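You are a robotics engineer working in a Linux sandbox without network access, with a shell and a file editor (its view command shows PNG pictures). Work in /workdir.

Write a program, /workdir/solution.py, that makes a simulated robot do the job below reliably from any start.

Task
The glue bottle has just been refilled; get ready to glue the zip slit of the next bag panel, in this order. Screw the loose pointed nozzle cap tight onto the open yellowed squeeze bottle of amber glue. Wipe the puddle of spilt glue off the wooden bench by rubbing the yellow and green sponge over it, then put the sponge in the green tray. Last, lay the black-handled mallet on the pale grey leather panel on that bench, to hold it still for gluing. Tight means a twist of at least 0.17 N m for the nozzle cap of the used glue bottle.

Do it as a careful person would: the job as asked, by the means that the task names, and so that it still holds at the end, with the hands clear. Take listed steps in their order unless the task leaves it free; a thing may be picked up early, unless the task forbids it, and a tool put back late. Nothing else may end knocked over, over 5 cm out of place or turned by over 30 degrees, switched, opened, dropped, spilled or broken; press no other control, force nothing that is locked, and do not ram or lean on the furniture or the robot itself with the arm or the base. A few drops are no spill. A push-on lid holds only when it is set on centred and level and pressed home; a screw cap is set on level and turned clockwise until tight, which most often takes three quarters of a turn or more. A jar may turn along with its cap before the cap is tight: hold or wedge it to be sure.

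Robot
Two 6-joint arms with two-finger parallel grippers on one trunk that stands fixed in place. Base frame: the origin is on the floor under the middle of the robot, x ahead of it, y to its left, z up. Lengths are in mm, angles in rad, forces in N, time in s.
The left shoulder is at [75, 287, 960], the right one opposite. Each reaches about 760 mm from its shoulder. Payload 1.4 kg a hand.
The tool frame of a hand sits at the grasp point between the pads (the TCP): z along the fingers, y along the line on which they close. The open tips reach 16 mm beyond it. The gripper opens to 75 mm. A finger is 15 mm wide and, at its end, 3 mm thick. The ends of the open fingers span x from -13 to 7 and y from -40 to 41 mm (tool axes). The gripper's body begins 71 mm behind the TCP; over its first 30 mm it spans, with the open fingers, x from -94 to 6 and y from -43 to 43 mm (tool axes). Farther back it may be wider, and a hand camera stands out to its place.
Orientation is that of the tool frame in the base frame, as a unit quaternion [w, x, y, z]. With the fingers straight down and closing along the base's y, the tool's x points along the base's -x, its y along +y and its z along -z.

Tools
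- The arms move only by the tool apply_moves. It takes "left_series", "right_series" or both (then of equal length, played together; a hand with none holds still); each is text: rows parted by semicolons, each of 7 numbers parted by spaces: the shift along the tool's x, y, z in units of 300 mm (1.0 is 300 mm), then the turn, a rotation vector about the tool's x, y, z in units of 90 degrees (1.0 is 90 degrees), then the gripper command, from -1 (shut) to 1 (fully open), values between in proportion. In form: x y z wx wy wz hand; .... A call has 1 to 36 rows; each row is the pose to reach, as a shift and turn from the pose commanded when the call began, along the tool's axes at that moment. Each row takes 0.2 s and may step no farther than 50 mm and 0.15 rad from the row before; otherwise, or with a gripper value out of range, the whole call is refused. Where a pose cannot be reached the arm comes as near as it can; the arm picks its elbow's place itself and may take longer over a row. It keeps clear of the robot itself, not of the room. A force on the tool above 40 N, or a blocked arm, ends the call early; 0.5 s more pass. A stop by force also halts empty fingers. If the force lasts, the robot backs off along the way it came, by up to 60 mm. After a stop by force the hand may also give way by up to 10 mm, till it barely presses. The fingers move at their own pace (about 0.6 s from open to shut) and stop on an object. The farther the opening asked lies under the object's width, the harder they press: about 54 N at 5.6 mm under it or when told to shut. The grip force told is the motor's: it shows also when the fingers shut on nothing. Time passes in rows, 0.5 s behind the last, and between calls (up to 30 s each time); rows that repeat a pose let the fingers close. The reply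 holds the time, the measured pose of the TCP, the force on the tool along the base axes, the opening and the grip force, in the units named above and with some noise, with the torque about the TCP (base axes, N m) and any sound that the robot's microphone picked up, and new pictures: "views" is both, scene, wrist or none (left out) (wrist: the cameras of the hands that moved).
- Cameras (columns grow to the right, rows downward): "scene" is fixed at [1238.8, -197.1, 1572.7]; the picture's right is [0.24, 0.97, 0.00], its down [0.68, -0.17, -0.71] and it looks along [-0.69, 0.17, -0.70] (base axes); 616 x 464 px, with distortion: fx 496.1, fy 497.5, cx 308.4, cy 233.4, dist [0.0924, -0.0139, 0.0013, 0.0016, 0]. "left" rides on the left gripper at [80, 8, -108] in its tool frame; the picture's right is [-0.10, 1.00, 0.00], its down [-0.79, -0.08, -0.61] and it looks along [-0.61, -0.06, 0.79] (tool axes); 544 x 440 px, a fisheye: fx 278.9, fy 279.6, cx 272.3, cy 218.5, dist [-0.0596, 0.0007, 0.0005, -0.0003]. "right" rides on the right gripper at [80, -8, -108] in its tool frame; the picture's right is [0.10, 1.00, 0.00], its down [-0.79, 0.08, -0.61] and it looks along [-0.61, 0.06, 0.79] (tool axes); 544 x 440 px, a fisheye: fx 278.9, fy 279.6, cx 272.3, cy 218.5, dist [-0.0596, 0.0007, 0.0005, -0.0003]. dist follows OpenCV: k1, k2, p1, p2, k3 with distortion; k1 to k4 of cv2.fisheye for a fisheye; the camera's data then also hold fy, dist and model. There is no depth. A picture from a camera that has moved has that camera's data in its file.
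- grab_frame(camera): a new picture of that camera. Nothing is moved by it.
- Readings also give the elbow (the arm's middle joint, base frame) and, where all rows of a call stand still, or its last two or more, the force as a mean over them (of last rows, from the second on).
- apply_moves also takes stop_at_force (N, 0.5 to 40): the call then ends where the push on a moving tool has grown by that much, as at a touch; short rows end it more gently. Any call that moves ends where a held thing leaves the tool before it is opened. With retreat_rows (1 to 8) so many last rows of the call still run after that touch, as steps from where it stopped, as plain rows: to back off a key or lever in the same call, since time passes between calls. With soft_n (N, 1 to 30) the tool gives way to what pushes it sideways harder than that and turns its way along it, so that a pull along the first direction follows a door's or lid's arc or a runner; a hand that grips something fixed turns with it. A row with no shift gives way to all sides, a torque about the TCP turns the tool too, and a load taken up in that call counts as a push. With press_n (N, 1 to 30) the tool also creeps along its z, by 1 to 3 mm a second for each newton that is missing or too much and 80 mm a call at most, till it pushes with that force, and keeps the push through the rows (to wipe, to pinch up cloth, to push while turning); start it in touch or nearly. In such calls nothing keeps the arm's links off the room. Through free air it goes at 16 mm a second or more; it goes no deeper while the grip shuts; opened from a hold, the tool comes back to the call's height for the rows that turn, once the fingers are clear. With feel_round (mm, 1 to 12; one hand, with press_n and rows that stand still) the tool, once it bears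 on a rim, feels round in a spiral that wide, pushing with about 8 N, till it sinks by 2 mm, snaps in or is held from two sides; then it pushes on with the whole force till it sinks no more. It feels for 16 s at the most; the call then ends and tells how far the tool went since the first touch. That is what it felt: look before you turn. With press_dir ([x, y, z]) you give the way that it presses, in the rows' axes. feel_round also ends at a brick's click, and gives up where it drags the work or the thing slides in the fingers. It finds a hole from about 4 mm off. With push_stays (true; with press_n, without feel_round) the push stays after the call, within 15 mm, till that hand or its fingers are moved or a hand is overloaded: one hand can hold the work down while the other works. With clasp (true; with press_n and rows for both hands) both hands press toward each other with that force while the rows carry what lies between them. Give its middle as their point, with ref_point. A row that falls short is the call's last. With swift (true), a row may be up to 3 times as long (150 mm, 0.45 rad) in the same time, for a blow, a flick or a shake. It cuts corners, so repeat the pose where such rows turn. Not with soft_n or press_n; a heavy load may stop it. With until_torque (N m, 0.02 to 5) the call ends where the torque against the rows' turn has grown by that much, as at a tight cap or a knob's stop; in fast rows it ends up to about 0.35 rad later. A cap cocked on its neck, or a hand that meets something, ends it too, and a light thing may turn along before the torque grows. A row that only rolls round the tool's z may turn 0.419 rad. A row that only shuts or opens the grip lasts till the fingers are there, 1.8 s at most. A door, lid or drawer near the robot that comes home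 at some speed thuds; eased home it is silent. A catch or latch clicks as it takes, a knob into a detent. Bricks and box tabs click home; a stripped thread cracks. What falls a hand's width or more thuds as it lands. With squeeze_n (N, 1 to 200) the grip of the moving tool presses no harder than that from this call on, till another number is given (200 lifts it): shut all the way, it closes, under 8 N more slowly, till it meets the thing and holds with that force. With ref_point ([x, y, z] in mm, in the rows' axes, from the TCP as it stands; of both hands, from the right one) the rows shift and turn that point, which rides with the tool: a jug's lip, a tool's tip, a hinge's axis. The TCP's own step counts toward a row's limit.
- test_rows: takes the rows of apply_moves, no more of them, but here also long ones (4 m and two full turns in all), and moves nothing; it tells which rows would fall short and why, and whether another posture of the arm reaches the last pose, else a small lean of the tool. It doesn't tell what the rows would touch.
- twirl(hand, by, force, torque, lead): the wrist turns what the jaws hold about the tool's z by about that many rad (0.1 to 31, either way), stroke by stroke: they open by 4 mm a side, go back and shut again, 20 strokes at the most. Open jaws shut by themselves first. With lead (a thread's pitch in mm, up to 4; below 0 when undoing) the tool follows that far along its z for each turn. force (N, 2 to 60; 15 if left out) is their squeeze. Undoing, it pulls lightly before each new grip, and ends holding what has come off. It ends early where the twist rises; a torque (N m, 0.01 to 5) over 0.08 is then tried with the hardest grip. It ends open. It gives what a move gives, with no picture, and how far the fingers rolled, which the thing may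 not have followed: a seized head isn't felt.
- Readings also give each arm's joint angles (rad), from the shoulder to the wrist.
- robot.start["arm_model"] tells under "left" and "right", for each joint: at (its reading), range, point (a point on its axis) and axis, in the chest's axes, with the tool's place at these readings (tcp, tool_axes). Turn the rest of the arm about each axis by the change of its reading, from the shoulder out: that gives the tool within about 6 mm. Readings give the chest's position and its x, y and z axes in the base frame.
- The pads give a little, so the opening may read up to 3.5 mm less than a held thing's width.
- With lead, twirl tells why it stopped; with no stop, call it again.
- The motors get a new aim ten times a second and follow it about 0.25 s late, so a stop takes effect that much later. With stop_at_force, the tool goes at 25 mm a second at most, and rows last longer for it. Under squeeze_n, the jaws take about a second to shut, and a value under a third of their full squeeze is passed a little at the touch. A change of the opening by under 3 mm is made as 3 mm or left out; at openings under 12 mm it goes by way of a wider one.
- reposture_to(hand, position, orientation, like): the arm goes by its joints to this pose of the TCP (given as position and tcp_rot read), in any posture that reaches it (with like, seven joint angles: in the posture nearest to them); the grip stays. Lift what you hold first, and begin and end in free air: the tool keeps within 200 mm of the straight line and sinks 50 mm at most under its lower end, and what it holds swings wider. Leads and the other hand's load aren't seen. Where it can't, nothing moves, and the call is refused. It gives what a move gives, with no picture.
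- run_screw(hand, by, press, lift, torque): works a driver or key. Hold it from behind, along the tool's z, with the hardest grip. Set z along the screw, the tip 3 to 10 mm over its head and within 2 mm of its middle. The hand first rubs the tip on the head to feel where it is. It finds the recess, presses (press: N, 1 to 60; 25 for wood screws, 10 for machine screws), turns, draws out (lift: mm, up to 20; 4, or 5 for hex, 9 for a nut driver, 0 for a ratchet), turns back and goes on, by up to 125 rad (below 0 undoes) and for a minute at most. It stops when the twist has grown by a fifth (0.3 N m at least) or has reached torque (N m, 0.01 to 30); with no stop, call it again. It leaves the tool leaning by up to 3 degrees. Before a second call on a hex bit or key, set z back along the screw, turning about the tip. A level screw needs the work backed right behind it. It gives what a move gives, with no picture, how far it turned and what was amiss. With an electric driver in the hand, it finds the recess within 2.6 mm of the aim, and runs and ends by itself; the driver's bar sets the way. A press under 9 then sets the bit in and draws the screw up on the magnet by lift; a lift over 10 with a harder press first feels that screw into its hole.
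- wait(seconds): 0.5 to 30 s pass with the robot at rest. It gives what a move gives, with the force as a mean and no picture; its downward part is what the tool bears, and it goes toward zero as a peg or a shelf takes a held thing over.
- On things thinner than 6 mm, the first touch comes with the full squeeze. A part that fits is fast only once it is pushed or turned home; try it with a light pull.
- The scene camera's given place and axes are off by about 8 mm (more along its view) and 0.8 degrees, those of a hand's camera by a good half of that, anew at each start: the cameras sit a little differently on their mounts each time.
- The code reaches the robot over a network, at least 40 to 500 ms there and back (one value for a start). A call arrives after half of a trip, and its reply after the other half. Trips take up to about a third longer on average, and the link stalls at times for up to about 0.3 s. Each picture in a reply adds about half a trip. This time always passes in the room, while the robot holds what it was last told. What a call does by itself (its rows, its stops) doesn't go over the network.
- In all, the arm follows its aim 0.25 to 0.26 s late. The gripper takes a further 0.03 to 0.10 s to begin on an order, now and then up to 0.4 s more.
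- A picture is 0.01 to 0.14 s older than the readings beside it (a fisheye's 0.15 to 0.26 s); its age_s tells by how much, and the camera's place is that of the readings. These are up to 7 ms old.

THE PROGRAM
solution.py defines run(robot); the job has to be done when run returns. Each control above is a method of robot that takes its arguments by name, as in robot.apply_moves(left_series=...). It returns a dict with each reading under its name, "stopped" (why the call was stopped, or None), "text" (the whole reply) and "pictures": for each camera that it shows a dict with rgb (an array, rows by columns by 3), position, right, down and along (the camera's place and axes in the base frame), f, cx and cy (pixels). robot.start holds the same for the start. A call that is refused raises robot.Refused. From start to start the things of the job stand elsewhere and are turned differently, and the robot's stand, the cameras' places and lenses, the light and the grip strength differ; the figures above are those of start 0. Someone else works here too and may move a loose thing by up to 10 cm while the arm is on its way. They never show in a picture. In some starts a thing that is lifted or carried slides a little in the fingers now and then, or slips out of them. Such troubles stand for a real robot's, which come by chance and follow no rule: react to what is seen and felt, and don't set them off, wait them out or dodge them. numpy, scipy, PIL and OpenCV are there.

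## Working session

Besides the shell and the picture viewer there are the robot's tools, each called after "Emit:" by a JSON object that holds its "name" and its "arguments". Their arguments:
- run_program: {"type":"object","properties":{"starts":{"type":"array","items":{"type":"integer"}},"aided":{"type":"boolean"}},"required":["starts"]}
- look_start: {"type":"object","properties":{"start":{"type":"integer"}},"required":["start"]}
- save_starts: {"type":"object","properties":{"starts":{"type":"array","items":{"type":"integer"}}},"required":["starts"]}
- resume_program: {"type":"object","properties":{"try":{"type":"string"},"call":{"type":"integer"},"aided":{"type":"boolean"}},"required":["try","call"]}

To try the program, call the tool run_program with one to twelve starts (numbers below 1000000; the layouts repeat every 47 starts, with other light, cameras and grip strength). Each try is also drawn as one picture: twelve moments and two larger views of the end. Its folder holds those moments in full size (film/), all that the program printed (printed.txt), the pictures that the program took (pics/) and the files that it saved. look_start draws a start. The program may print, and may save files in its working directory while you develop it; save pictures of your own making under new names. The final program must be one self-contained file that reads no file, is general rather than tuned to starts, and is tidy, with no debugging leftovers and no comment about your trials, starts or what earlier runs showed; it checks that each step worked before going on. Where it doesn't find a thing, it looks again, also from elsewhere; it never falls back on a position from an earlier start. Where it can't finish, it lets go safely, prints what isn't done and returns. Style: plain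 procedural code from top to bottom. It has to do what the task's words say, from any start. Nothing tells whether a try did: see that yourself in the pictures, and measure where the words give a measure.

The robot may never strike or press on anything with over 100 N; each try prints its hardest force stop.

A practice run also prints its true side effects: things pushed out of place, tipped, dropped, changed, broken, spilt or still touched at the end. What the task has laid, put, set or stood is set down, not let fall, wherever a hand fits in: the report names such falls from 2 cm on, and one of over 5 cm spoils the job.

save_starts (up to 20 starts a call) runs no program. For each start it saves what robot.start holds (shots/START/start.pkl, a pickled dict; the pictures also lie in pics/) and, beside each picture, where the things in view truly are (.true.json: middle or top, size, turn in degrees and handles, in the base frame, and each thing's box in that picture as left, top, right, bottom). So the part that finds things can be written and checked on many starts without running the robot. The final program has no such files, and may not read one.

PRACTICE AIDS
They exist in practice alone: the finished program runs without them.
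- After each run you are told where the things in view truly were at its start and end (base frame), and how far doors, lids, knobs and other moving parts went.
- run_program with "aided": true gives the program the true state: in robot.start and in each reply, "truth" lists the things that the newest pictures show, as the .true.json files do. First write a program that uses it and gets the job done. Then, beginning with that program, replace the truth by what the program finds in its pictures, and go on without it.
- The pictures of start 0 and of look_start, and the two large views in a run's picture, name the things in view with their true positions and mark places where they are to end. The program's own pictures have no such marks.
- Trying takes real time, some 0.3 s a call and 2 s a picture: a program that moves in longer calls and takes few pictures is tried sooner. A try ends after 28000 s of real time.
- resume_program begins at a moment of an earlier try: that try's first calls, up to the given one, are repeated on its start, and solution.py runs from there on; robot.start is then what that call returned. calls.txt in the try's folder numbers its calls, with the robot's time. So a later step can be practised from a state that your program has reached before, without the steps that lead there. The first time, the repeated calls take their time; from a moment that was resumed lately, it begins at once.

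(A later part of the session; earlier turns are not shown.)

```bash
cd /workdir && cat src/a_core.py src/b_body.py src/c_move.py
```

```text
"""Cap the glue bottle, wipe up the spilt glue, and weight the leather panel with the mallet.

The arms' readings are some degrees off, so every picture is first located against the grain of
the bench top. All places below are in that bench map's frame (mm, close to the base frame).
"""
import contextlib
import copy
import functools
import heapq
import itertools
from types import SimpleNamespace

import cv2
import numpy as np
from scipy.optimize import least_squares, minimize
from scipy.spatial.distance import cdist
from scipy.spatial.transform import Rotation

cv2.setNumThreads(1)

BENCH = 760.0                      # height of the bench top
UP = np.array([0.0, 0.0, 1.0])
FINGERS_DOWN = np.diag([-1.0, 1.0, -1.0])
JOINTS = [0, 1, 3, 4, 5, 6]        # the six real joints among the seven that are read
MIDDLE = np.array([0, 0.7, 1.3, 0.7, np.pi / 2, 0])    # their angles with the arm and hand straight ahead
OPEN_TIPS = np.array([[7.0, -39.3, 16.0], [7.0, 39.3, 16.0]])   # tool frame, corners facing the camera

CELL = 1.5                         # mm per cell of the bench map
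MAP_X, MAP_Y = np.arange(230, 1020, CELL), np.arange(-780, 680, CELL)
MAP_XY = np.stack(np.meshgrid(MAP_X, MAP_Y, indexing="ij"), -1).astype(np.float32)

world = SimpleNamespace(robot=None, read={}, arms={}, scene=None, grain=None, weight=None, things={},
                        puddle=None, glue=None, tried=[], screwed=0.0)


class Trouble(Exception):
    """A step cannot be finished."""


# ---------------------------------------------------------------- geometry and cameras

def turn(vector):
    return Rotation.from_rotvec(vector).as_matrix()


def rotvec(R):
    return Rotation.from_matrix(R).as_rotvec()


def about_up(angle):
    return np.array([[np.cos(angle), -np.sin(angle), 0], [np.sin(angle), np.cos(angle), 0], [0, 0, 1]])


def unit(v):
    return np.asarray(v, float) / (np.linalg.norm(v, axis=-1, keepdims=True) + 1e-12)


def heading(angle):
    return np.array([np.cos(angle), np.sin(angle)])


def direction(v):
    return np.arctan2(v[1], v[0])


def wrapped(angle, period=2 * np.pi):
    return (angle + period / 2) % period - period / 2


def spin(xy, angle):
    return np.asarray(xy)[..., :2] @ np.array([[np.cos(angle), np.sin(angle)], [-np.sin(angle), np.cos(angle)]])


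def at(xy, height):
    """The point(s) at that height over the bench."""
    xy = np.asarray(xy)[..., :2]
    return np.concatenate([xy, np.full(xy.shape[:-1] + (1,), BENCH + height, np.float32)], -1)


def hand_axes(yaw, lean=0.0, toward=None):
    """Fingers down with the hand's body toward yaw, then tips swung out by lean toward a heading."""
    toward = yaw if toward is None else toward
    return turn(lean * np.array([np.sin(toward), -np.cos(toward), 0])) @ about_up(yaw) @ FINGERS_DOWN


def to_pixels(view, X):
    """Pixels of points given in the camera's own axes."""
    d = view.dist
    if view.fisheye:
        r = np.hypot(X[..., 0], X[..., 1]) + 1e-6
        t = np.arctan2(r, X[..., 2])
        s = t * t
        k = t * (1 + s * (d[0] + s * (d[1] + s * (d[2] + s * d[3])))) / r
        x, y = X[..., 0] * k, X[..., 1] * k
    else:
        z = np.maximum(X[..., 2], 1.0)
        a, b = np.clip(X[..., 0] / z, -1.5, 1.5), np.clip(X[..., 1] / z, -1.5, 1.5)
        s = np.minimum(a * a + b * b, 1.5)
        k = 1 + s * (d[0] + s * (d[1] + s * d[4]))
        x = a * k + 2 * d[2] * a * b + d[3] * (s + 2 * a * a)
        y = b * k + d[2] * (s + 2 * b * b) + 2 * d[3] * a * b
    return np.stack([view.fx * x + view.cx, view.fy * y + view.cy], -1)


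def project(view, X):
    X = np.asarray(X, np.float32)
    return to_pixels(view, (X - view.p.astype(np.float32)) @ view.R.astype(np.float32))


def sample(image, uv, outside=0.0):
    """The image's values at these pixels, interpolated."""
    flat = np.asarray(uv, np.float32).reshape(-1, 2)
    grid = np.resize(flat, (len(flat) // 1024 + 1, 1024, 2))
    out = cv2.remap(image, grid, None, cv2.INTER_LINEAR, borderMode=cv2.BORDER_CONSTANT, borderValue=(outside,) * 4)
    return out.reshape((-1,) + image.shape[2:])[:len(flat)].reshape(uv.shape[:-1] + image.shape[2:])


def on_bench(rays, p, R):
    """Where rays (camera axes) from a camera at p, R meet the bench top."""
    v = rays @ R.T
    return p[:2] + v[:, :2] * ((BENCH - p[2]) / np.minimum(v[:, 2], -0.02))[:, None]


def rays_to(view, xy):
    return unit((at(xy, 0) - view.p) @ view.R)


def nudged(p, R, x):
    """A pose shifted by x[:3] and turned by x[3:], given as mm at a radius of 200 mm."""
    return p + x[:3], turn(x[3:] / 200) @ R


def pose_gap(p, R, p0, R0):
    return np.r_[p - p0, 200 * rotvec(R @ R0.T)]


def make_view(picture, name):
    """A picture with its lens, its pose as told, and its colours relative to the bench's."""
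    u, _, vt = np.linalg.svd(np.array([picture["right"], picture["down"], picture["along"]], float).T)
    view = SimpleNamespace(name=name, rgb=picture["rgb"], p=np.array(picture["position"], float), R=u @ vt,
                           fx=picture["f"], fy=picture.get("fy", picture["f"]), cx=picture["cx"], cy=picture["cy"],
                           dist=[float(d) for d in picture.get("dist", [0] * 5)],
                           fisheye=picture.get("model") == "fisheye", located=False)
    soft = np.log(cv2.GaussianBlur(view.rgb.astype(np.float32), (0, 0), 0.8) + 6)
    red, yellow, light = soft[..., 0] - soft[..., 1], soft[..., 1] - soft[..., 2], soft[..., 1]
    tan = (red > 0.03) & (red < 0.38) & (yellow > 0.2) & (yellow < 0.75) & (soft[..., 0] > np.log(120))
    if tan.sum() < 500:
        tan = light > np.median(light)
    view.red, view.yellow, view.light = (c - np.median(c[tan]) for c in (red, yellow, light))
    view.wood = (np.abs(view.red) < 0.07) & (np.abs(view.yellow) < 0.1) & (view.light > -0.5)
    return view


# ---------------------------------------------------------------- locating a camera by the bench's grain

def grain_of(view):
    """The bench's grain as this view shows it from above, and how finely it shows each cell."""
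    X = at(MAP_XY, 0)
    uv = project(view, X)
    far2 = ((X - view.p.astype(np.float32)) ** 2).sum(-1)
    pixel = far2 / (view.fx * float(view.p[2] - BENCH))
    wood = cv2.erode(view.wood.astype(np.uint8), np.ones((5, 5), np.uint8)).astype(np.float32)
    seen = ((sample(wood, uv) > 0.9) & (pixel < 6)).astype(np.float32)
    grey = np.log(view.rgb.astype(np.float32).mean(2) + 4)
    grey = sample(cv2.GaussianBlur(grey, (0, 0), 0.6), uv) * seen
    fine, broad = (cv2.GaussianBlur(grey, (0, 0), s) / (cv2.GaussianBlur(seen, (0, 0), s) + 1e-6) for s in (0.9, 4))
    grain = (fine - broad) * seen
    spread = 1.48 * np.median(np.abs(grain[seen > 0])) if seen.any() else 1.0
    grain = np.clip(grain / (spread + 1e-6), -3, 3)
    seen *= cv2.dilate(cv2.GaussianBlur(np.abs(grain), (0, 0), 1.5), np.ones((5, 5), np.uint8)) < 1.9   # no shadow rims
    return grain * seen, seen / (2 + pixel ** 2)


def match_grain(a, seen_a, b, seen_b, reach, stride=18):
    """Places in map a, and the places within reach cells of them where map b shows the same grain."""
    half = 15
    w = half + reach
    cover = [cv2.blur((s > 0).astype(np.float32), (2 * half + 1,) * 2) for s in (seen_a, seen_b)]
    pairs = []
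    for i, j in itertools.product(range(w, a.shape[0] - w, stride), range(w, a.shape[1] - w, stride)):
        if cover[0][i, j] < 0.65 or cover[1][i, j] < 0.55:
            continue
        s = cv2.matchTemplate(b[i - w:i + w + 1, j - w:j + w + 1], a[i - half:i + half + 1, j - half:j + half + 1],
                              cv2.TM_CCORR_NORMED)
        m, n = np.unravel_index(s.argmax(), s.shape)
        if s[m, n] > 0.28 and min(m, n) > 0 and max(m, n) < 2 * reach:
            peak = [0.5 * (lo - hi) / (lo - 2 * s[m, n] + hi - 1e-9)
                    for lo, hi in ((s[m - 1, n], s[m + 1, n]), (s[m, n - 1], s[m, n + 1]))]
            pairs.append([MAP_XY[i, j], MAP_XY[i, j] + CELL * (np.array([m, n]) + peak - reach)])
    pairs = np.array(pairs, float).reshape(-1, 2, 2)
    return pairs[:, 0], pairs[:, 1]


def fit_to_map(view, reach):
    """Move the view's pose till its grain lies on the map's. Tells whether that succeeded."""
    for k, cells in enumerate((reach, 5, 3)):
        here, there = match_grain(*grain_of(view), world.grain, world.weight, cells, 18 if k == 0 else 13)
        if len(here) < 10:
            return False
        if k == 0:
            _, agree = cv2.findHomography(here, there, cv2.RANSAC, 2.5, maxIters=4000)
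            if agree is None or agree.sum() < max(9, 0.2 * len(here)):
                return False
            here, there = here[agree.ravel() > 0], there[agree.ravel() > 0]
        rays = rays_to(view, here)
        fit = least_squares(lambda x: np.r_[(on_bench(rays, *nudged(view.p, view.R, x)) - there).ravel(), 0.02 * x],
                            np.zeros(6), loss="soft_l1" if k == 0 else "cauchy", f_scale=0.7)
        view.p, view.R = nudged(view.p, view.R, fit.x)
    view.support = int((np.linalg.norm(fit.fun[:-6].reshape(-1, 2), axis=1) < 1.3).sum())
    return view.support >= max(16, 0.4 * len(here))


def locate(view, widely=False):
    """Find the view's true pose from the one it has; widely, also from guesses some degrees away."""
    p, R = view.p, view.R
    guesses = sorted(itertools.product((0, -1, 1), repeat=3), key=np.linalg.norm) if widely else [(0, 0, 0)]
    for guess in guesses:
        view.p, view.R = p, turn(np.radians([3.5, 3.5, 5]) * guess) @ R
        if fit_to_map(view, 26 if widely else 14):
            view.located = True
            return True
    view.p, view.R = p, R
    return False


def add_to_map(view):
    grain, weight = grain_of(view)
    total = world.weight + weight
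    world.grain = (world.grain * world.weight + grain * weight) / (total + 1e-9)
    world.weight = total


# ---------------------------------------------------------------- the arms' kinematics

def make_arm(name, start):
    model = start["arm_model"][name]
    C, c = np.array(start["chest axes"]).T, np.array(start["chest position"])
    u, _, vt = np.linalg.svd(C @ np.array(model["tool_axes"]).T)
    arm = SimpleNamespace(name=name, zero=np.array(model["at"])[JOINTS], limits=np.array(model["range"])[JOINTS],
                          points=np.array(model["point"])[JOINTS] @ C.T + c,
                          axes=unit(np.array(model["axis"])[JOINTS] @ C.T), tcp=C @ model["tcp"] + c, tool=u @ vt,
                          bias=np.zeros(6), grip=1.0, spread=75, load=None, burden=0.0, adrift=False)
    p, arm.middle_axes, points, axes = chain(arm, MIDDLE)
    wrist = points[5] + axes[5] * ((points[4] - points[5]) @ axes[5])
    arm.wrist = (wrist - p) @ arm.middle_axes
    in_tool = axes @ arm.middle_axes
    arm.senses = np.sign(np.r_[axes[0, 2], axes[1:4, 1], in_tool[4, 0], in_tool[5, 2]])
    in_arms_plane = [x - points[0, 0] - 1j * z for x, _, z in (*points[1:4], wrist)]
    arm.links = np.diff(in_arms_plane, prepend=0)
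    arm.aim, arm.aimed, arm.trail = read_pose(arm), read_joints(arm), np.zeros(6)
    view = make_view(start["pictures"][name], name)
    arm.lens_p, arm.lens_R = arm.aim[1].T @ (view.p - arm.aim[0]), arm.aim[1].T @ view.R
    return arm


def chain(arm, q):
    """The tool's place and axes at these joint angles, and each joint's point and axis."""
    R, t, points, axes = np.eye(3), np.zeros(3), [], []
    for step, point, axis in zip(turn(arm.axes * (q - arm.zero)[:, None]), arm.points, arm.axes):
        points.append(R @ point + t)
        axes.append(R @ axis)
        t, R = t + R @ (point - step @ point), R @ step
    return R @ arm.tcp + t, R @ arm.tool, np.array(points), np.array(axes)


def bearing(arm, p):
    return direction(p[:2] - arm.points[0, :2])


def joints_for(arm, p, R, margin=0.06):
    """True joint angles for a pose, elbow up and clear of the limits, or None."""
    wrist = p + R @ arm.wrist
    yaw = bearing(arm, wrist)
    M = arm.middle_axes.T @ about_up(-yaw) @ R
    pitch, swing, roll = np.arctan2(M[0, 2], M[2, 2]), np.arcsin(np.clip(-M[1, 2], -1, 1)), np.arctan2(M[1, 0], M[1, 1])
    shoulder, upper, fore, last = arm.links
    span = np.linalg.norm((wrist - arm.points[0])[:2]) - 1j * wrist[2] - shoulder - last * np.exp(1j * pitch)
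    cosine = (abs(span) ** 2 - abs(upper) ** 2 - abs(fore) ** 2) / (2 * abs(upper * fore))
    if abs(cosine) > 1:
        return None
    elbow = np.arccos(cosine) - np.angle(fore / upper)
    lift = np.angle(span / (upper + fore * np.exp(1j * elbow)))
    q = MIDDLE + arm.senses * [yaw, lift, elbow, wrapped(pitch - lift - elbow), swing, roll]
    inside = (q > arm.limits[:, 0] + arm.bias + margin) & (q < arm.limits[:, 1] + arm.bias - margin)
    return q if inside.all() and q[2] > 0.38 else None


def read_joints(arm):
    return np.array(world.read[arm.name + "_joint angles"])[JOINTS]


def true_joints(arm):
    return read_joints(arm) + arm.bias


def read_pose(arm):
    w, x, y, z = world.read[arm.name + "_tcp_rot"]
    return np.array(world.read[arm.name + "_position"]), Rotation.from_quat([x, y, z, w]).as_matrix()


def tool_pose(arm):
    """Where the tool truly is: the reading, corrected by the joints' known bias."""
    q = read_joints(arm)
    p, R = chain(arm, q + arm.bias)[:2]
    return read_pose(arm)[0] + p - chain(arm, q)[0], R


def camera_pose(arm, p, R):
    return p + R @ arm.lens_p, R @ arm.lens_R


def opening(arm):
    return world.read[arm.name + "_opening"]


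# ---------------------------------------------------------------- the robot's body and what stands in its way

# Each thing as upright blocks in its own frame: x, y, half length, half width, corner radius, height.
BLOCKS = {"bottle": [(0, 0, 32, 32, 32, 90), (0, 0, 24, 24, 24, 98), (0, 0, 16, 16, 16, 121)],
          "cap": [(0, 0, 16, 16, 16, 15), (0, 0, 5, 5, 5, 67)],
          "tray": [(0, 0, 91, 91, 8, 25)],
          "panel": [(0, 0, 107, 72, 14, 5)],
          "sponge": [(0, 0, 46, 31, 8, 32)],
          "mallet": [(-109, 0, 15.5, 42.5, 6, 32), (-52, 0, 43, 6.5, 0, 22), (57, 0, 68, 11.5, 8, 28)]}


def outside(xy, blocks):
    """Distance of points from each block's footprint, below 0 inside it."""
    blocks = np.asarray(blocks, float)
    d = np.abs(xy[..., None, :] - blocks[:, :2]) - blocks[:, 2:4] + blocks[:, 4:5]
    return np.linalg.norm(np.maximum(d, 0), axis=-1) + np.minimum(d.max(-1), 0) - blocks[:, 4]


@functools.cache
def bare_hand(side, width):
    balls = [(x, y, -80, 21, 0) for x in (-77, -55, -33, -11) for y in (-26, 0, 26)]
    balls += [(-44, 0, -105, 32, 0), (-44, 0, -135, 34, 0), (84, side * 8, -115, 17, 0)]
    balls += [(x, side * 8, -114, 8, 0) for x in (5, 20, 35, 50, 65)]
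    for finger in (-1, 1):
        balls += [(x, finger * (width / 2 + 10), -51, 11, 0) for x in range(-82, 0, 16)]
        for z in (14, 9, 2, -7, -19, -33):
            r, back = 1.5 + (16 - z) * 0.147, 13 + (16 - z) * 0.55
            balls += [(x, finger * (width / 2 + r), z, r, 1) for x in np.linspace(r - back, 8 - r, 4)]
    return np.array(balls, float)


def hand_balls(arm, width, grasp=None, slack=0.0):
    """Balls (x, y, z, radius; tool frame) round the hand at this opening and, with slack, round what it grasps.

    A fifth number is 1 for the parts that are meant to touch things: the fingers and the load.
    """
    balls = [bare_hand(1 if arm.name == "left" else -1, round(width))]
    for x, y, length, across, _, height in BLOCKS[grasp.name] if grasp else []:
        r = min(length, across, height / 2)
        spots = (np.linspace(r - half, half - r, int(1.4 * half / r)) for half in (length, across))
        balls += [(*([x + u, y + v, height - r] - grasp.p) @ grasp.R, r + slack, 1)
                  for u, v in itertools.product(*spots)]
    return np.vstack(balls)


def own_balls(arm, slack=0.0):
    return hand_balls(arm, opening(arm), arm.load, slack)


def body_balls(arm, q, hand):
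    """The hand's balls and more round the arm, in the base frame, at these true joint angles."""
    p, R, points, axes = chain(arm, q)
    wrist = points[5] - 35 * R[:, 2]
    elbow = points[2] + 35 * np.cross(unit(points[3] - points[2]), axes[2])
    links = [np.linspace([*wrist, 36, 0], [*wrist + 1.7 * (points[4] - wrist), 39, 0], 3),
             np.linspace([*wrist, 36, 0], [*points[3], 40, 0], 3)[1:],
             np.linspace([*points[3], 40, 0], [*elbow, 48, 0], 7)[1:],
             np.linspace([*points[2], 50, 0], [*points[1], 44, 0], 6)[1:]]
    return np.vstack([np.c_[hand[:, :3] @ R.T + p, hand[:, 3:]]] + links)


def other_arm(arm):
    return world.arms["left" if arm.name == "right" else "right"]


def other_balls(arm):
    other = other_arm(arm)
    return body_balls(other, true_joints(other), own_balls(other))


def gap_between(a, b):
    return (cdist(a[:, :3], b[:, :3]) - a[:, 3:4] - b[:, 3]).min()


def gap_to(balls, thing):
    beside = outside(spin(balls[:, :2] - thing.xy, -thing.yaw), BLOCKS[thing.name])
    above = balls[:, 2:3] - BENCH - thing.base - np.array(BLOCKS[thing.name])[:, 5]
    return (np.hypot(beside.clip(0), above.clip(0)) + np.maximum(beside, above).clip(None, 0) - balls[:, 3:4]).min()


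def clearance(balls, touching=()):
    """Least gap between balls and the bench or the things; fingers and load may meet the ones named."""
    rigid = balls[balls[:, 4] == 0]
    part = rigid if "bench" in touching else balls
    return min([(part[:, 2] - part[:, 3]).min() - BENCH]
               + [gap_to(rigid if thing.name in touching else balls, thing) for thing in world.things.values()])


def room(arm, poses, hand, touching=()):
    """Least clearance of the arm over these poses; far below 0 if one of them is out of reach."""
    postures = list(itertools.takewhile(lambda q: q is not None, (joints_for(arm, *pose) for pose in poses)))
    if len(postures) < len(poses):
        return -1000.0
    balls = np.vstack([body_balls(arm, q, hand) for q in postures])
    return min(clearance(balls, touching), gap_between(balls, other_balls(arm)))


# ---------------------------------------------------------------- moving

STIFFNESS = np.array([70, 70, 70, 20, 20, 20.0])      # of the joints, N m per rad
DRAG = np.array([2, 11, 5, 3.5, 3.5, 4]) / 1000       # rad by which friction makes each joint trail


def note(reply):
    world.read.update({key: value for key, value in reply.items() if key != "pictures"})
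    return reply


def anchor(arm):
    """After a move that ended early the commanded pose is in doubt. Set it anew, if the robot can."""
    x, y, z, w = Rotation.from_matrix(arm.aim[1]).as_quat()
    with contextlib.suppress(world.robot.Refused):
        note(world.robot.reposture_to(hand=arm.name, position=arm.aim[0].tolist(), orientation=[w, x, y, z],
                                      like=world.read[arm.name + "_joint angles"]))
        arm.adrift = False


def play(arm, poses, **options):
    """Send poses (as the arm reads them) as rows, in as many calls as it takes."""
    for first in range(0, len(poses), 36):
        (p0, R0), part = arm.aim, poses[first:first + 36]
        rows = [np.r_[R0.T @ (p - p0) / 300, rotvec(R0.T @ R) / (np.pi / 2), arm.grip] for p, R in part]
        text = "; ".join(" ".join(f"{v:.5f}" for v in row) for row in rows)
        reply = note(world.robot.apply_moves(**{arm.name + "_series": text}, **options))
        arm.aim, early = part[-1], reply["stopped"] or "out of reach" in reply["text"]
        if early:
            arm.aim, arm.aimed, arm.trail, arm.adrift = read_pose(arm), read_joints(arm), np.zeros(6), True
        if arm.adrift:
            anchor(arm)
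        if reply["stopped"] or (early and np.linalg.norm(pose_gap(*arm.aim, *poses[-1])) > 70):
            raise Trouble(f"the {arm.name} arm stopped: {reply['stopped'] or 'it could get no farther'}")


def set_grip(arm, width, squeeze=200):
    """Open or shut the fingers to a width in mm (0 shuts them on whatever is there)."""
    arm.grip, arm.spread = 2 * width / 75 - 1, width or arm.spread
    play(arm, [arm.aim] * 4, squeeze_n=squeeze)


def between(start, end, step):
    """Poses along the straight line from one pose to another, without the first."""
    shift, twist = end[0] - start[0], rotvec(end[1] @ start[1].T)
    n = int(max(np.linalg.norm(shift) / step, np.linalg.norm(twist) / min(0.13, step / 150))) + 1
    return [(start[0] + shift * k / n, turn(twist * k / n) @ start[1]) for k in range(1, n + 1)]


def need_joints(arm, p, R):
    q = joints_for(arm, p, R, 0.02)
    if q is None:
        raise Trouble(f"the {arm.name} hand cannot reach {np.round(p)}")
    return q


def give(arm, q, force=(0, 0, 0)):
    """How far beyond q the soft joints have to be aimed to bear the load and to press with a force."""
    p, _, points, axes = chain(arm, q)
    return np.cross(axes, p - points) @ (force + arm.burden * UP) / 1000 / STIFFNESS


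def go(arm, aims, step):
    """Aim the joints at these true angles in turn, by straight lines in rows of at most step mm."""
    poses = [arm.aim]
    for q in aims:
        arm.aimed, arm.trail = q - arm.bias, np.clip(arm.trail + q - arm.bias - arm.aimed, -DRAG, DRAG)
        poses += between(poses[-1], chain(arm, arm.aimed)[:2], step)
    play(arm, poses[1:] + poses[-1:])


def steer(arm, p, R):
    """Step to a pose near by. What friction and load made the arm miss by last time is allowed for."""
    q, now = need_joints(arm, p, R), true_joints(arm)
    missed = arm.aimed - read_joints(arm) - arm.trail - give(arm, now)
    trail = np.where(np.abs(q - now) > 0.0008, np.sign(q - now) * DRAG, arm.trail)
    go(arm, [q + trail + 0.75 * missed + give(arm, q)], 15)


def drive(arm, poses, press=0.0, rub=0.0, step=20):
    """Follow poses while pressing down with so many newtons, and pushing along the way with rub."""
    qs, aims = [true_joints(arm)] + [need_joints(arm, *pose) for pose in poses], []
    for a, b in zip(qs, qs[1:]):
        along = (chain(arm, b)[0] - chain(arm, a)[0]) * [1, 1, 0]
        force = rub * along / max(3.0, np.linalg.norm(along)) - press * UP
        aims.append(b + give(arm, b, force) + DRAG * np.clip((b - a) / 0.002, -1, 1))
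    go(arm, aims, step)


def joint_line(a, b, step):
    """Joint angles from a to b, without a, so close that tool and load move about step mm from one to the next."""
    n = int(np.abs(b - a) @ [600, 500, 400, 280, 230, 150] * 0.6 / step) + 1
    return np.linspace(a, b, n + 1)[1:]


def route(arm, start, goal):
    """The lowest clear way between two postures, as the postures at its corners."""
    hand, others = own_balls(arm), other_balls(arm)

    def gap(q):
        balls = body_balls(arm, q, hand)
        return min(clearance(balls), gap_between(balls, others))

    ends = [(gap(q), chain(arm, q)[0]) for q in (start, goal)]
    ways = []
    for lift in (0, 0.07, 0.14, 0.22, 0.3, 0.4, 0.52, 0.65):
        corners = [q - [0, lift, 0, 0, 0, 0] for q in (start, goal) if lift] + [goal]
        path = np.vstack([joint_line(a, b, 14) for a, b in zip([start] + corners, corners)])
        gaps = np.array([gap(q) for q in path])
        wanted = [min(32, *(g + 0.15 * np.linalg.norm(chain(arm, q)[0] - p) for g, p in ends)) - 4 for q in path]
        if gaps.min() > min(2.0, ends[0][0] - 3):
            ways.append(((gaps - wanted).min(), corners))
            if ways[-1][0] >= 0:
                break
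    if not ways:
        raise Trouble(f"the {arm.name} hand finds no clear way to {np.round(ends[1][1])}")
    return max(ways, key=lambda way: way[0])[1]


def travel(arm, p, R):
    """Go to a pose by a way that keeps clear of everything."""
    start = true_joints(arm)
    corners = route(arm, start, need_joints(arm, p, R))
    aims = []
    for a, b in zip([start] + corners, corners):
        aims += [q + give(arm, q) for q in joint_line(a, b, 22 if arm.load else 34)]
        aims += aims[-1:] * 2
    go(arm, aims, 48)
```

```bash
cd /workdir && cat src/f_plan.py; cat src/dev.py src/devrun.py src/hook4.py src/hook6.py build.sh tmp/sub.py
```

```text
# ---------------------------------------------------------------- choosing grasps and places

TURNING_LEANS = (-22, -11, 0, 12, 24, 32, 40)      # of the hand that screws the cap down, in degrees
WORK_WIDTH = 1160                  # of the stretch of bench before the robot on which things may be slid


def make_place(xy, yaw=0.0, base=0.0, cost=0.0):
    return SimpleNamespace(xy=np.array(xy, float), yaw=yaw, base=base, cost=cost)


def make_grasp(name, spot, R, width, floor, cost=0.0, firmness=1.0):
    """A tool pose in a thing's own frame: pads round the spot, tips floor mm over its foot when open to width."""
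    tips = np.array([(x, y, 16) for x in (-13, 7) for y in (-width / 2, width / 2)]) @ R.T
    along = (spot[2] - floor + tips[:, 2].min() + 3 * R[2, 0]) / R[2, 2]
    return SimpleNamespace(name=name, p=spot - R @ [-3, 0, along], R=R, width=width, firmness=firmness, deep=False,
                           cost=cost)


def tilted(yaw, lean, roll=0):
    """Hand axes from degrees: leaning along the hand's body, and rolled sideways about that line."""
    return turn(np.radians(roll) * np.r_[heading(np.radians(yaw)), 0]) @ hand_axes(np.radians(yaw), np.radians(lean))


def raised(p, R, height):
    """A pose raised by height. A leaning hand also draws back as it rises, which keeps it within reach."""
    return p + height * UP - max(0, height - 20) * R[:, 2] * [1, 1, 0] * (R[2, 2] > -0.95), R


def pose_for(grasp, place, height=0.0):
    """The tool's pose with the grasped thing at a place, or raised over it."""
    Z = about_up(place.yaw)
    return raised(at(place.xy, place.base) + Z @ grasp.p, Z @ grasp.R, height)


def facing(grasp, xy, yaw, base=0.0, cost=0.0):
    """The place for a held thing at which the hand's body points toward yaw."""
    return make_place(xy, yaw - direction(-grasp.R[:, 0]), base, cost)


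def cheapest(options, extra_cost):
    """The option with the least sum of its own cost and a further one that takes time to work out, and that sum."""
    best, least = None, np.inf
    for option in sorted(options, key=lambda option: option.cost):
        if option.cost >= least:
            break
        cost = option.cost + extra_cost(option)
        if cost < least:
            best, least = option, cost
    return best, least


def tightness(gap):
    """What a small clearance costs."""
    return max(0.0, 22 - gap) / 5 if gap > 5 else np.inf


def descent_cost(arm, grasp, place, load, onto):
    """What the narrowest gap on the way down to a place costs, and an arm that is stretched nearly straight there."""
    q = joints_for(arm, *pose_for(grasp, place, 20))
    if q is None:
        return np.inf
    poses = [pose_for(grasp, place, height) for height in (70, 45, 20, 0)]
    gap = room(arm, poses, hand_balls(arm, grasp.width, load), (grasp.name, "bench", onto))
    return tightness(gap) + 8 * max(0.0, 0.7 - q[2])


def pick_cost(arm, grasp, place):
    """What it costs to take a thing at a place; a grasp that was tried in vain costs more."""
    failures = sum(old.name == grasp.name and np.allclose(old.R, grasp.R, atol=0.05) for old in world.tried)
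    return 2 * failures + descent_cost(arm, grasp, place, None, "panel" if place.base else None)


def put_cost(arm, grasp, place, onto):
    return descent_cost(arm, grasp, place, grasp, onto)


def cap_grasps(arm, leans):
    toward = np.degrees(bearing(arm, known("cap").xy))
    return [make_grasp("cap", np.array([0, 0, 10]), tilted(toward + skew, lean), 46, 2, abs(skew) / 40)
            for skew in sorted(range(-105, 106, 15), key=abs) for lean in leans]


def turning_grasp(lean):
    """A grasp on the screwed-on cap, high enough that the fingertips do not wedge on the bottle's shoulder."""
    return make_grasp("cap", np.array([0, 0, 10]), tilted(0, lean), 46, 5.5 - abs(lean) / 20)


def twin_bodies(arm, q, hand, press=0.0):
    """The arm's balls where they truly are, and where the robot's own collision check has them by its commands."""
    return body_balls(arm, q, hand), body_balls(arm, q + give(arm, q, -press * UP) - arm.bias, hand)


def bodies_round_cap(arm, lean):
    """The yaws at which the hand could turn the cap, clockwise, each with the arm's bodies or None if out of reach."""
    grasp, hand, bottle = turning_grasp(lean), hand_balls(arm, 40), known("bottle")
    bodies = []
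    for yaw in bearing(arm, bottle.xy) + np.radians(np.arange(100, -130, -7.5)):
        low, high = (joints_for(arm, *pose_for(grasp, make_place(bottle.xy, yaw, CAP_FOOT), h)) for h in (0, 34))
        bodies.append((yaw, None if low is None or high is None else twin_bodies(arm, low, hand, 5)))
    return bodies


def best_stroke(bodies_by_lean, others):
    """The cost, the hand's lean, the first yaw and the sweep of the best clockwise stroke beside the other arm."""
    strokes = [(np.inf, 0, 0.0, 0.0)]
    for lean, bodies in bodies_by_lean.items():
        gaps = [min(gap_between(ours, theirs[theirs[:, 4] == 0]) for ours, theirs in zip(twin, others))
                if twin and gap_between(twin[0], others[0]) > 5 else -np.inf for _, twin in bodies]
        for i, j in itertools.combinations(range(len(bodies)), 2):
            sweep = bodies[i][0] - bodies[j][0]
            if sweep > 0.3:
                cost = abs(lean) / 12 + 2 / sweep + max(0, 14 - min(gaps[i:j + 1])) / 3
                strokes.append((cost, lean, bodies[i][0], sweep))
    return min(strokes)


def best_hold(left, right):
    """A grasp round the bottle's body, from the side, that leaves the other hand room to turn the cap."""
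    bottle = known("bottle")
    bodies = {lean: bodies_round_cap(right, lean) for lean in TURNING_LEANS}
    toward = np.degrees(bearing(left, bottle.xy))
    grasps = [SimpleNamespace(name="bottle", p=[0, 0, 80] - R @ [0, 0, 15], R=R, width=75, cost=abs(skew) / 40)
              for skew in range(-40, 41, 10) for R in [tilted(toward + skew, 78)]]

    def extra_cost(grasp):
        cost = pick_cost(left, grasp, bottle)
        if cost < np.inf:
            q = joints_for(left, *pose_for(grasp, bottle))
            cost += best_stroke(bodies, twin_bodies(left, q, hand_balls(left, 62)))[0]
        return cost

    return cheapest(grasps, extra_cost)[0]


def sponge_lifts():
    return [make_grasp("sponge", np.array([0, 0, 20]), tilted(yaw, lean), 75, 10, abs(lean - 24) / 12)
            for yaw, lean in itertools.product((0, 180), (12, 20, 28, 36, 44))]


def sponge_slides():
    """Grasps that may roll sideways for more reach. They squeeze lightly, or the higher finger would ride up."""
    return [make_grasp("sponge", np.array([0, 0, 20]), tilted(yaw, lean, roll), 75, 3,
                       abs(lean - 24) / 12 + abs(roll) / 10, firmness=0.35)
            for yaw, lean, roll in itertools.product((0, 180), (12, 20, 28, 36), (0, -12, 12, -18, 18))]


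def wiping_room(arm, grasp, places, heights):
    return room(arm, [pose_for(grasp, place, height) for place in places for height in heights],
                hand_balls(arm, 40, grasp), ("bench",))


def wiping_starts(arm, grasp, yaw):
    """Places for the sponge that together cover the glue, as far as there is room, and the share they cover."""
    glue = spin(world.glue[::len(world.glue) // 300 + 1], -yaw)
    spots = lattice(glue.mean(0), np.ptp(glue, axis=0) / 2 + 40, 5.0).reshape(-1, 2)
    depth = -outside(glue - spots[:, None], BLOCKS["sponge"])[..., 0]
    outer = np.linalg.norm(glue - glue.mean(0), axis=1) ** 4 + 20 ** 4        # the strokes cross the inner glue anyway
    gains = np.tanh(depth.clip(0) / 7) * outer / outer.sum()                  # the sponge soaks up less near its rim
    share, places = 0.0, []
    while gains.sum(1).max() > 0.025:
        best = gains.sum(1).argmax()
        place = facing(grasp, spin(spots[best], yaw), yaw)
        if all(wiping_room(arm, grasp, [place], [height]) > 6 for height in (0, 35, 70)):
            places.append(place)
            share += gains[best].sum()
            gains = (gains - gains[best]).clip(0)
        gains[best] = 0
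    return places, share


def best_wipe(arm, grasp):
    """The starting places that cover most of the glue, those nearest the bottle first, and the share they cover."""
    best, most = [], 0.0
    for skew in (0, -20, 20, -40, 40, -60, 60):
        places, share = wiping_starts(arm, grasp, bearing(arm, world.glue.mean(0)) + np.radians(skew))
        if share > most + 0.01:
            best, most = places, share
        if most > 0.95:
            break
    return sorted(best, key=lambda place: np.linalg.norm(place.xy - known("bottle").xy)), most


def stroke_from(arm, grasp, start):
    """The other end of a rubbing stroke: over the middle of the puddle, where there is room."""
    ends = [make_place(start.xy + length * heading(angle), start.yaw)
            for length in (70, 50, 30, 15) for angle in np.radians(np.arange(0, 360, 20))]
    for end in ends:
        end.cost = (np.linalg.norm(end.xy - world.puddle.mean(0)) - 2 * np.linalg.norm(end.xy - start.xy)) / 15

    def way_cost(end):
        return tightness(wiping_room(arm, grasp, [make_place((start.xy + end.xy) / 2, end.yaw), end], [0]))

    return cheapest(ends, way_cost)[0]


def best_lookout(arm, xy):
    """The pose from which the hand's camera shows most of these places on the bench, past the hand and its load."""
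    hand, toward = own_balls(arm), bearing(arm, xy.mean(0))
    centres = hand[:, :3] - arm.lens_p
    ahead = np.linalg.norm(centres, axis=1) > hand[:, 3] + 30
    tangents = np.sqrt((centres[ahead] ** 2).sum(1) - (hand[ahead, 3] + 3) ** 2)
    options = []
    for back, skew, lean in itertools.product(range(0, 301, 50), range(-75, 76, 25), (0, 12, 24)):
        p = at(xy.mean(0) - back * heading(toward), 235)
        R = hand_axes(toward + np.radians(skew), np.radians(lean), toward)
        rays = unit((at(xy, 0) - p) @ R - arm.lens_p)
        shown = (rays @ arm.lens_R[:, 2] > 0.72) & (rays @ centres[ahead].T < tangents).all(1)
        options.append(SimpleNamespace(pose=(p, R), cost=20 * (1 - shown.mean()) + back / 120 + abs(skew) / 75))
    best = cheapest(options, lambda option: tightness(room(arm, [option.pose], hand)))[0]
    if not best:
        raise Trouble(f"the {arm.name} hand finds no place to look from")
    return best.pose


def best_spot_in_tray(arm, grasp):
    tray = known("tray")
    spots = [facing(grasp, tray.xy, bearing(arm, tray.xy) + np.radians(skew), TRAY_FLOOR, abs(skew) / 30)
             for skew in range(-90, 91, 15)]
    return cheapest(spots, lambda spot: put_cost(arm, grasp, spot, "tray"))


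def shaft_grasps(spots, leans, leeway):
    """Grasps along the mallet that keep the fingers off its head and the camera off its handle.

    Each leeway mm from its centre of mass costs 1.
    """
    grasps, mallet = [], SimpleNamespace(name="mallet", xy=np.zeros(2), yaw=0.0, base=-BENCH)
    for s, yaw, lean, roll in itertools.product(spots, (0, 180), leans, (0, -14, 14)):
        grasp = make_grasp("mallet", np.array([s, 0, 14.5]), tilted(yaw, lean, roll), 44 - abs(roll) / 2, 3,
                           lean / 30 + abs(roll) / 6 + abs(s + 52) / leeway)
        balls = bare_hand(-1, 44).copy()
        balls[:, :3] = balls[:, :3] @ grasp.R.T + grasp.p
        off_head = (np.hypot(balls[:, 0] + 109, balls[:, 2] - 15.5) - balls[:, 3]).min() - 15.5
        if off_head > 1.5 and gap_to(balls[balls[:, 4] == 0], mallet) > 7:
            grasps.append(grasp)
    return grasps


def head_grasps(leans, cost):
    """Grasps round the nearer half of the mallet's head."""
    return [make_grasp("mallet", np.array([-109, -24 * side, 15.5]), tilted(90 * side, lean, roll),
                       54 - abs(roll) / 2, 3, cost + lean / 30 + abs(roll) / 8)
            for side, lean, roll in itertools.product((-1, 1), leans, (0, -14, 14))]


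def mallet_lifts():
    """The mallet lies so low that the pads only get well round it with both fingertips down on the bench."""
    grasps = shaft_grasps((-35, -52, -60), (12, 20, 28, 35, 41, 46), 12) + head_grasps((16, 25, 33, 40, 46), 3)
    for grasp in grasps:
        grasp.deep, grasp.cost = True, grasp.cost + 16 * abs(grasp.R[2, 1])
    return grasps


def mallet_slides():
    """Ways to slide the mallet: held anywhere along it or by its head, or with shut fingers hooked over the head."""
    grasps = shaft_grasps((-63, -45, 10, 50, 95), (12, 26, 38, 47), 80) + head_grasps((16, 28, 39, 48), 1)
    for side, yaw, lean in itertools.product((-22, 22), (0, -25, 25, -45, 45), (46, 52, 58)):
        R = tilted(yaw, lean)
        grasps.append(SimpleNamespace(name="mallet", p=[-92, side, 24] - R @ [7, 0, 16], R=R, width=0,
                                      firmness=1.0, deep=False, cost=3 + lean / 30 + abs(yaw) / 30))
    return grasps


def overhang(mallet):
    """How far the ends of the mallet's head or the middle of its grip lie outside the panel."""
    return beyond("panel", mallet.xy + spin([(-109, -40), (-109, 40), (50, 0)], mallet.yaw)).max()


def rests_on_panel():
    """Places for the mallet on the panel: best along it, with head and handle on it, on the near side of its slit."""
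    panel = known("panel")
    near = heading(wrapped(panel.yaw + np.pi / 2, np.pi) + np.pi)
    rests = []
    for skew, along, shift, flip in itertools.product(range(-32, 33, 8), (10, 20, 30, 40), range(-20, 41, 10),
                                                      (0, np.pi)):
        yaw = panel.yaw + flip + np.radians(skew)
        rest = make_place(panel.xy + along * heading(yaw) + shift * near, yaw, PANEL_TOP)
        rest.cost = abs(skew) / 16 + abs(shift - 10) / 20 + abs(along - 30) / 30 + max(0, overhang(rest) + 16) / 4
        rests.append(rest)
    return [rest for rest in rests if overhang(rest) < 20]


def best_rest(arm, grasp, rests):
    return cheapest(rests, lambda rest: put_cost(arm, grasp, rest, "panel"))


def footprint(name, place):
    corners = [(x + u * length, y + v * width) for x, y, length, width, _, _ in BLOCKS[name]
               for u in (-1, 1) for v in (-1, 1)]
    return place.xy + spin(corners, place.yaw)


def best_lift(arm, lifts, place):
    """The best of the lifts for a thing at a place, and how much more it costs than the best one would anywhere."""
    lift, cost = cheapest(lifts, lambda grasp: pick_cost(arm, grasp, place))
    return lift, cost - min(grasp.cost for grasp in lifts)


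def best_slide(arm, lifts, slides):
    """Search a grid of places for the least sliding, with new grasps if need be, after which a lift can take the thing.

    Gives the first slide's grasp and the places along its way, or None if lifting it where it lies is no worse.
    """
    limit = 2 * best_lift(arm, lifts, known(lifts[0].name))[1]
    thing = world.things.pop(lifts[0].name)
    hands = [hand_balls(arm, grasp.width, grasp) for grasp in slides]
    turns = (-1, 0, 1) if SYMMETRY[thing.name] else [0]
    moves = [(move, np.linalg.norm(move)) for move in itertools.product((-1, 0, 1), (-1, 0, 1), turns) if any(move)]
    front = MAP_X[np.argmax((world.weight > 0).mean(1) > 0.25)] + 10
    side = max(WORK_WIDTH / 2, np.abs(footprint(thing.name, thing)[:, 1]).max() + 10)

    @functools.cache
    def place_at(cell):
        place = make_place(thing.xy + 40 * np.array(cell[:2]), thing.yaw + np.radians(20) * cell[2], thing.base)
        x, y = footprint(thing.name, place).T
        allowed = x.min() > front and np.abs(y).max() < side and max(map(abs, cell[:2])) < 5
        return place if allowed or cell == (0, 0, 0) else None

    LOOSE, LIFTED = -1, -2
    queue = [(grasp.cost + pick_cost(arm, grasp, thing), k, (0, 0, 0), ()) for k, grasp in enumerate(slides)]
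    heapq.heapify(queue)
    done, found = {(LOOSE, (0, 0, 0))}, None
    while queue and queue[0][0] < limit and len(done) < 150000 and not found:
        cost, hold, cell, way = heapq.heappop(queue)
        if (hold, cell) in done or not place_at(cell):
            continue
        done.add((hold, cell))
        place, way = place_at(cell), way + ((hold, cell),)
        if hold == LIFTED:
            first = itertools.takewhile(lambda state: state[0] != LOOSE, way)
            found = slides[way[0][0]], [place_at(cell) for _, cell in first]
            nexts = []
        elif hold == LOOSE:
            nexts = [(2 * best_lift(arm, lifts, place)[1], LIFTED, cell)]
            nexts += [(5 + grasp.cost, k, cell) for k, grasp in enumerate(slides)]
        else:
            grasp = slides[hold]
            gap = room(arm, [pose_for(grasp, place)], hands[hold], ("bench", "panel" if thing.base else None))
            if gap < 8:
                continue
            back = -unit(spin(grasp.R[:, 2], place.yaw))
            nexts = [(tightness(gap) / 2, LOOSE, cell)]
            nexts += [(far + tightness(gap) / 4, hold, tuple(a + b for a, b in zip(cell, move))) for move, far in moves
                      if grasp.width or (not move[2] and back @ move[:2] > 0.75 * far)]
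        for more, *state in nexts:
            if tuple(state) not in done:
                heapq.heappush(queue, (cost + more, *state, way))
    world.things[thing.name] = thing
    return found


# ---- dev
import pickle, time as _t
np.set_printoptions(precision=2,suppress=True,linewidth=170)
CALLS=[]; VIEWS=[]
class Spy:
    def __init__(s,r): s.r=r; s.start=r.start; s.Refused=r.Refused
    def __getattr__(s,n):
        f=getattr(s.r,n)
        def g(**k):
            o=f(**k); CALLS.append((n,k,o)); return o
        return g
_mv=make_view
def make_view(p,n):
    v=_mv(p,n); v.call=len(CALLS); v.told=(v.p,v.R); VIEWS.append(v)
    if len(VIEWS)>20:
        for k in ('kinds','red','yellow','light','colour','free','wood'): vars(VIEWS[-12]).pop(k,None)
    return v
def dump():
    keep=('name','rgb','p','R','fx','fy','cx','cy','dist','fisheye','located','q','call','support','told','bodies')
    pickle.dump(dict(start=world.robot.start,calls=CALLS,views=[{k:getattr(v,k) for k in keep if hasattr(v,k)} for v in VIEWS],arms=world.arms,looks=globals().get("LOOKS_LOG"),grain=world.grain,weight=world.weight),open('log.pkl','wb'))
def thing(name):
    return [t for t in world.robot.start['truth'] if t['name'].startswith(name) and 'centre' in t][0]
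def deg(R,R0=None): return np.degrees(rotvec(R@(FINGERS_DOWN if R0 is None else R0).T))
def tr(name):
    return [t for t in world.read['truth'] if t['name'].startswith(name) and 'centre' in t]
def st(arm,tag='',name=None):
    p,R=tool_pose(arm); r=world.read; n=arm.name
    print(len(CALLS),tag,(p-[0,0,760]).round(1),'z',R[:,2].round(2),'op',r[n+'_opening'],'F',r[n+'_wrist_force'],'T',r[n+'_torque'],*[(t['centre'],t.get('yaw'),t.get('tilt')) for t in (tr(name) if name else [])])
import traceback, functools
NAMES=dict(bottle='used',cap='nozz',sponge='spon',tray='tray',panel='top pan',mallet='two')
TRUTH={}
def tru(n):
    for r in [world.robot.start]+[c[2] for c in CALLS][::-1][:0]: pass
    for r in [c[2] for c in CALLS[::-1]]+[world.robot.start]:
        for t in r.get('truth',[]):
            if t['name'].startswith(NAMES[n]) and 'centre' in t: return '%s y%s t%s'%([int(c) for c in t['centre']],t.get('yaw'),t.get('tilt'))
    return ''
def say(*a): print('[%d]'%len(CALLS),*a,flush=True)
def fmt(x):
    if isinstance(x,SimpleNamespace):
        if hasattr(x,'bias'): return x.name
        if hasattr(x,'width'): return 'G(%s p%s z%s c%.1f)'%(x.name,x.p.round(0),x.R[:,2].round(2),x.cost)
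        if hasattr(x,'xy'): return 'P(%s %.0f b%.0f%s)'%(x.xy.round(1),np.degrees(x.yaw),x.base,' s%.2f f%.2f v%.2f'%(x.score,x.fit,x.seen) if hasattr(x,'score') else '')
        return 'view(%s,%s)'%(x.name,x.located)
    if isinstance(x,(list,tuple)): return '['+', '.join(fmt(y) for y in (x if len(x)<6 else list(x[:3])+list(x[-1:])))+']'
    if isinstance(x,np.ndarray): return str(x.round(1)) if x.size<7 else 'arr%d'%len(x)
    if isinstance(x,float): return '%.2f'%x
    if callable(x) or isinstance(x,dict): return '.'
    return str(x)
def spy(name,extra=None,args=True):
    f=globals()[name]
    def g(*a,**k):
        t=_t.process_time(); r=f(*a,**k); t=_t.process_time()-t
        say(name,' '.join(fmt(x) for x in a) if args else '','->',fmt(r),extra(*a) if extra else '','%.1fs'%t if t>1.5 else ''); return r
    globals()[name]=g
def armstate(arm,*a):
    p,R=tool_pose(arm); r=world.read; n=arm.name
    return 'tcp%s op%s F%s'%((p-[0,0,760]).round(1),r[n+'_opening'],r[n+'_wrist_force'])
_find=find; LOOKS_LOG=[]
def find(name,views,middle,half):
    r=_find(name,views,middle,half); LOOKS_LOG.append((len(CALLS),name,[v.call for v in views],np.array(middle),half,r and dict(vars(r)))); return r
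_ip=in_place; IP=[]
def in_place(t,views):
    r=_ip(t,views); IP.append((len(CALLS),t.name,r[0].score,r[0].fit,r[0].seen,r[1])); return r
def check_extra(name,views):
    l=[x for x in LOOKS_LOG if x[0]==len(CALLS)]
    return ' '.join('%s%s%.2f%s'%(x[1][:3],'=' if x[5] else '!',x[2],'/%.2f'%x[3] if x[3]!=1 else '') for x in IP if x[0]==len(CALLS))+' | '+' '.join('%s:%s'%(x[1][:3],'-' if x[5] is None else '%.2f/%.2f'%(x[5]['score'],x[5]['fit'])) for x in l)+''.join(' now '+fmt(world.things[n])+' true '+tru(n) for n in name)
spy('check_on',check_extra); spy('lower',lambda arm,g,*a:armstate(arm)+' '+tru(g.name)); spy('shut_on',lambda arm,g:armstate(arm)+' '+tru(g.name))
spy('take_stock',lambda v:' '.join(n+fmt(t)+' true '+tru(n)+'\n' for n,t in world.things.items())+fmt(world.glue),False)
for n in ('cap_in_hand','cap_on_bottle','centre_on_cap','sponge_in_tray','find_neck','best_hold','best_slide','glue_left','usable','refind'):
    if n!='refind': spy(n,(lambda *a:fmt(world.things.get('cap'))+tru('cap')) if 'cap' in n else None,False)
spy('read_twist',lambda arm:'yaw %.0f '%np.degrees(direction(-tool_pose(arm)[1][:,0]))+armstate(arm)+tru('cap')+tru('bottle'),False)
spy('let_go',lambda arm,p:armstate(arm)); spy('rub',armstate,False); spy('check_hold',lambda arm:armstate(arm)+tru(arm.load.name))
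_fu=fit_upright
_lb=learn_bias
def learn_bias(arm,view):
    p,R=tool_pose(arm); _lb(arm,view)
    if world.things: say('   bias',arm.name,pose_gap(*tool_pose(arm),p,R).round(1),view.support)
spy('lay_mallet',lambda:'overhang %.0f '%overhang(known('mallet'))+fmt(known('mallet'))+fmt(known('panel'))+tru('mallet')+tru('panel'))
spy('hold_bottle',lambda arm,o:armstate(arm)+tru('bottle'))
_route=route
def route(arm,start,goal):
    r=_route(arm,start,goal); say('route',arm.name,(chain(arm,goal)[0]-[0,0,760]).round(0),'lift %.2f'%(goal[1]-r[-2][1] if len(r)>1 else 0)); return r
spy('best_wipe',None,False); spy('cap_stroke',None,False); spy('anchor',lambda arm:'adrift %s'%arm.adrift)
import os
_print=print; OUT=open('out.txt','w')
def print(*a,**k):
    _print(*a,file=OUT,flush=True)
    if not str(a[0]).startswith('['): _print(*a)
_run=run
def run(robot):
    t=_t.process_time()
    try: _run(Spy(robot))
    except Exception: print(traceback.format_exc()[-900:])
    finally:
        say('cpu %.0f'%(_t.process_time()-t),'pictures',len(VIEWS),'time',world.read['time_s']); dump()
spy('shift_off_puddle',lambda arm:armstate(arm)+fmt(known('bottle'))+' gap %.0f'%(cdist([known('bottle').xy],world.puddle).min()-32))
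RNG=None; SPOILT=set()
def spoil(name,tag):
    global RNG
    if (name,tag) in SPOILT: return
    SPOILT.add((name,tag))
    if RNG is None: RNG=np.random.default_rng(int(abs(world.robot.start['left_position'][0]*100+world.robot.start['pictures']['scene']['position'][0]*10)))
    t=world.things[name]
    for _ in range(300):
        pl=make_place(t.xy+RNG.uniform(60,100)*heading(RNG.uniform(0,7)),t.yaw+RNG.uniform(-.6,.6)*bool(SYMMETRY[name]))
        fp=footprint(name,pl); fp=np.vstack([fp,pl.xy]+[(a+b)/2 for a in fp for b in fp])
        if fp[:,0].min()<320: continue
        if name=='panel' and pl.xy[0]>700: continue
        if name in('bottle','cap','sponge') and pl.xy[0]>520: continue
        if name=='tray' and pl.xy[0]>620: continue
        if name in('bottle','cap','sponge') and cdist(fp,world.puddle).min()<10: continue
        if all(outside(spin(fp-o.xy,-o.yaw),BLOCKS[o.name]).min()>15 for o in world.things.values() if o is not t and not (o.name=='cap' and capped())): break
    else:
        say('SPOIL none',name); return
    say('SPOIL',name,tag,fmt(t),'->',fmt(pl)); move_to(t,pl)
_take=take
def take(arm,name,choose): spoil(name,'take'); return _take(arm,name,choose)
_co=carry_over
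def carry_over(arm,onto,*a): spoil(onto,'onto'); return _co(arm,onto,*a)
_hb=hold_bottle
def hold_bottle(arm,o): spoil('bottle','hold'); return _hb(arm,o)
def _run(robot):
    set_up(robot); take_stock(survey()); say('MALLET')
    attempt(lay_mallet)
cd /workdir; if [ "$1" = dev ]; then cat src/[a-g]_*.py src/dev.py src/devrun.py $2 > solution.py; else cat src/[a-g]_*.py > solution.py; fi; python -m py_compile solution.py
def sub(f,a,b):
    f='/workdir/src/'+f; s=open(f).read(); assert s.count(a)==1,(f,a,s.count(a)); open(f,'w').write(s.replace(a,b))
def cut(f,a,b,new):
    f='/workdir/src/'+f; s=open(f).read(); i=s.index(a); j=s.index(b,i) if b else len(s); open(f,'w').write(s[:i]+new+s[j:])
```

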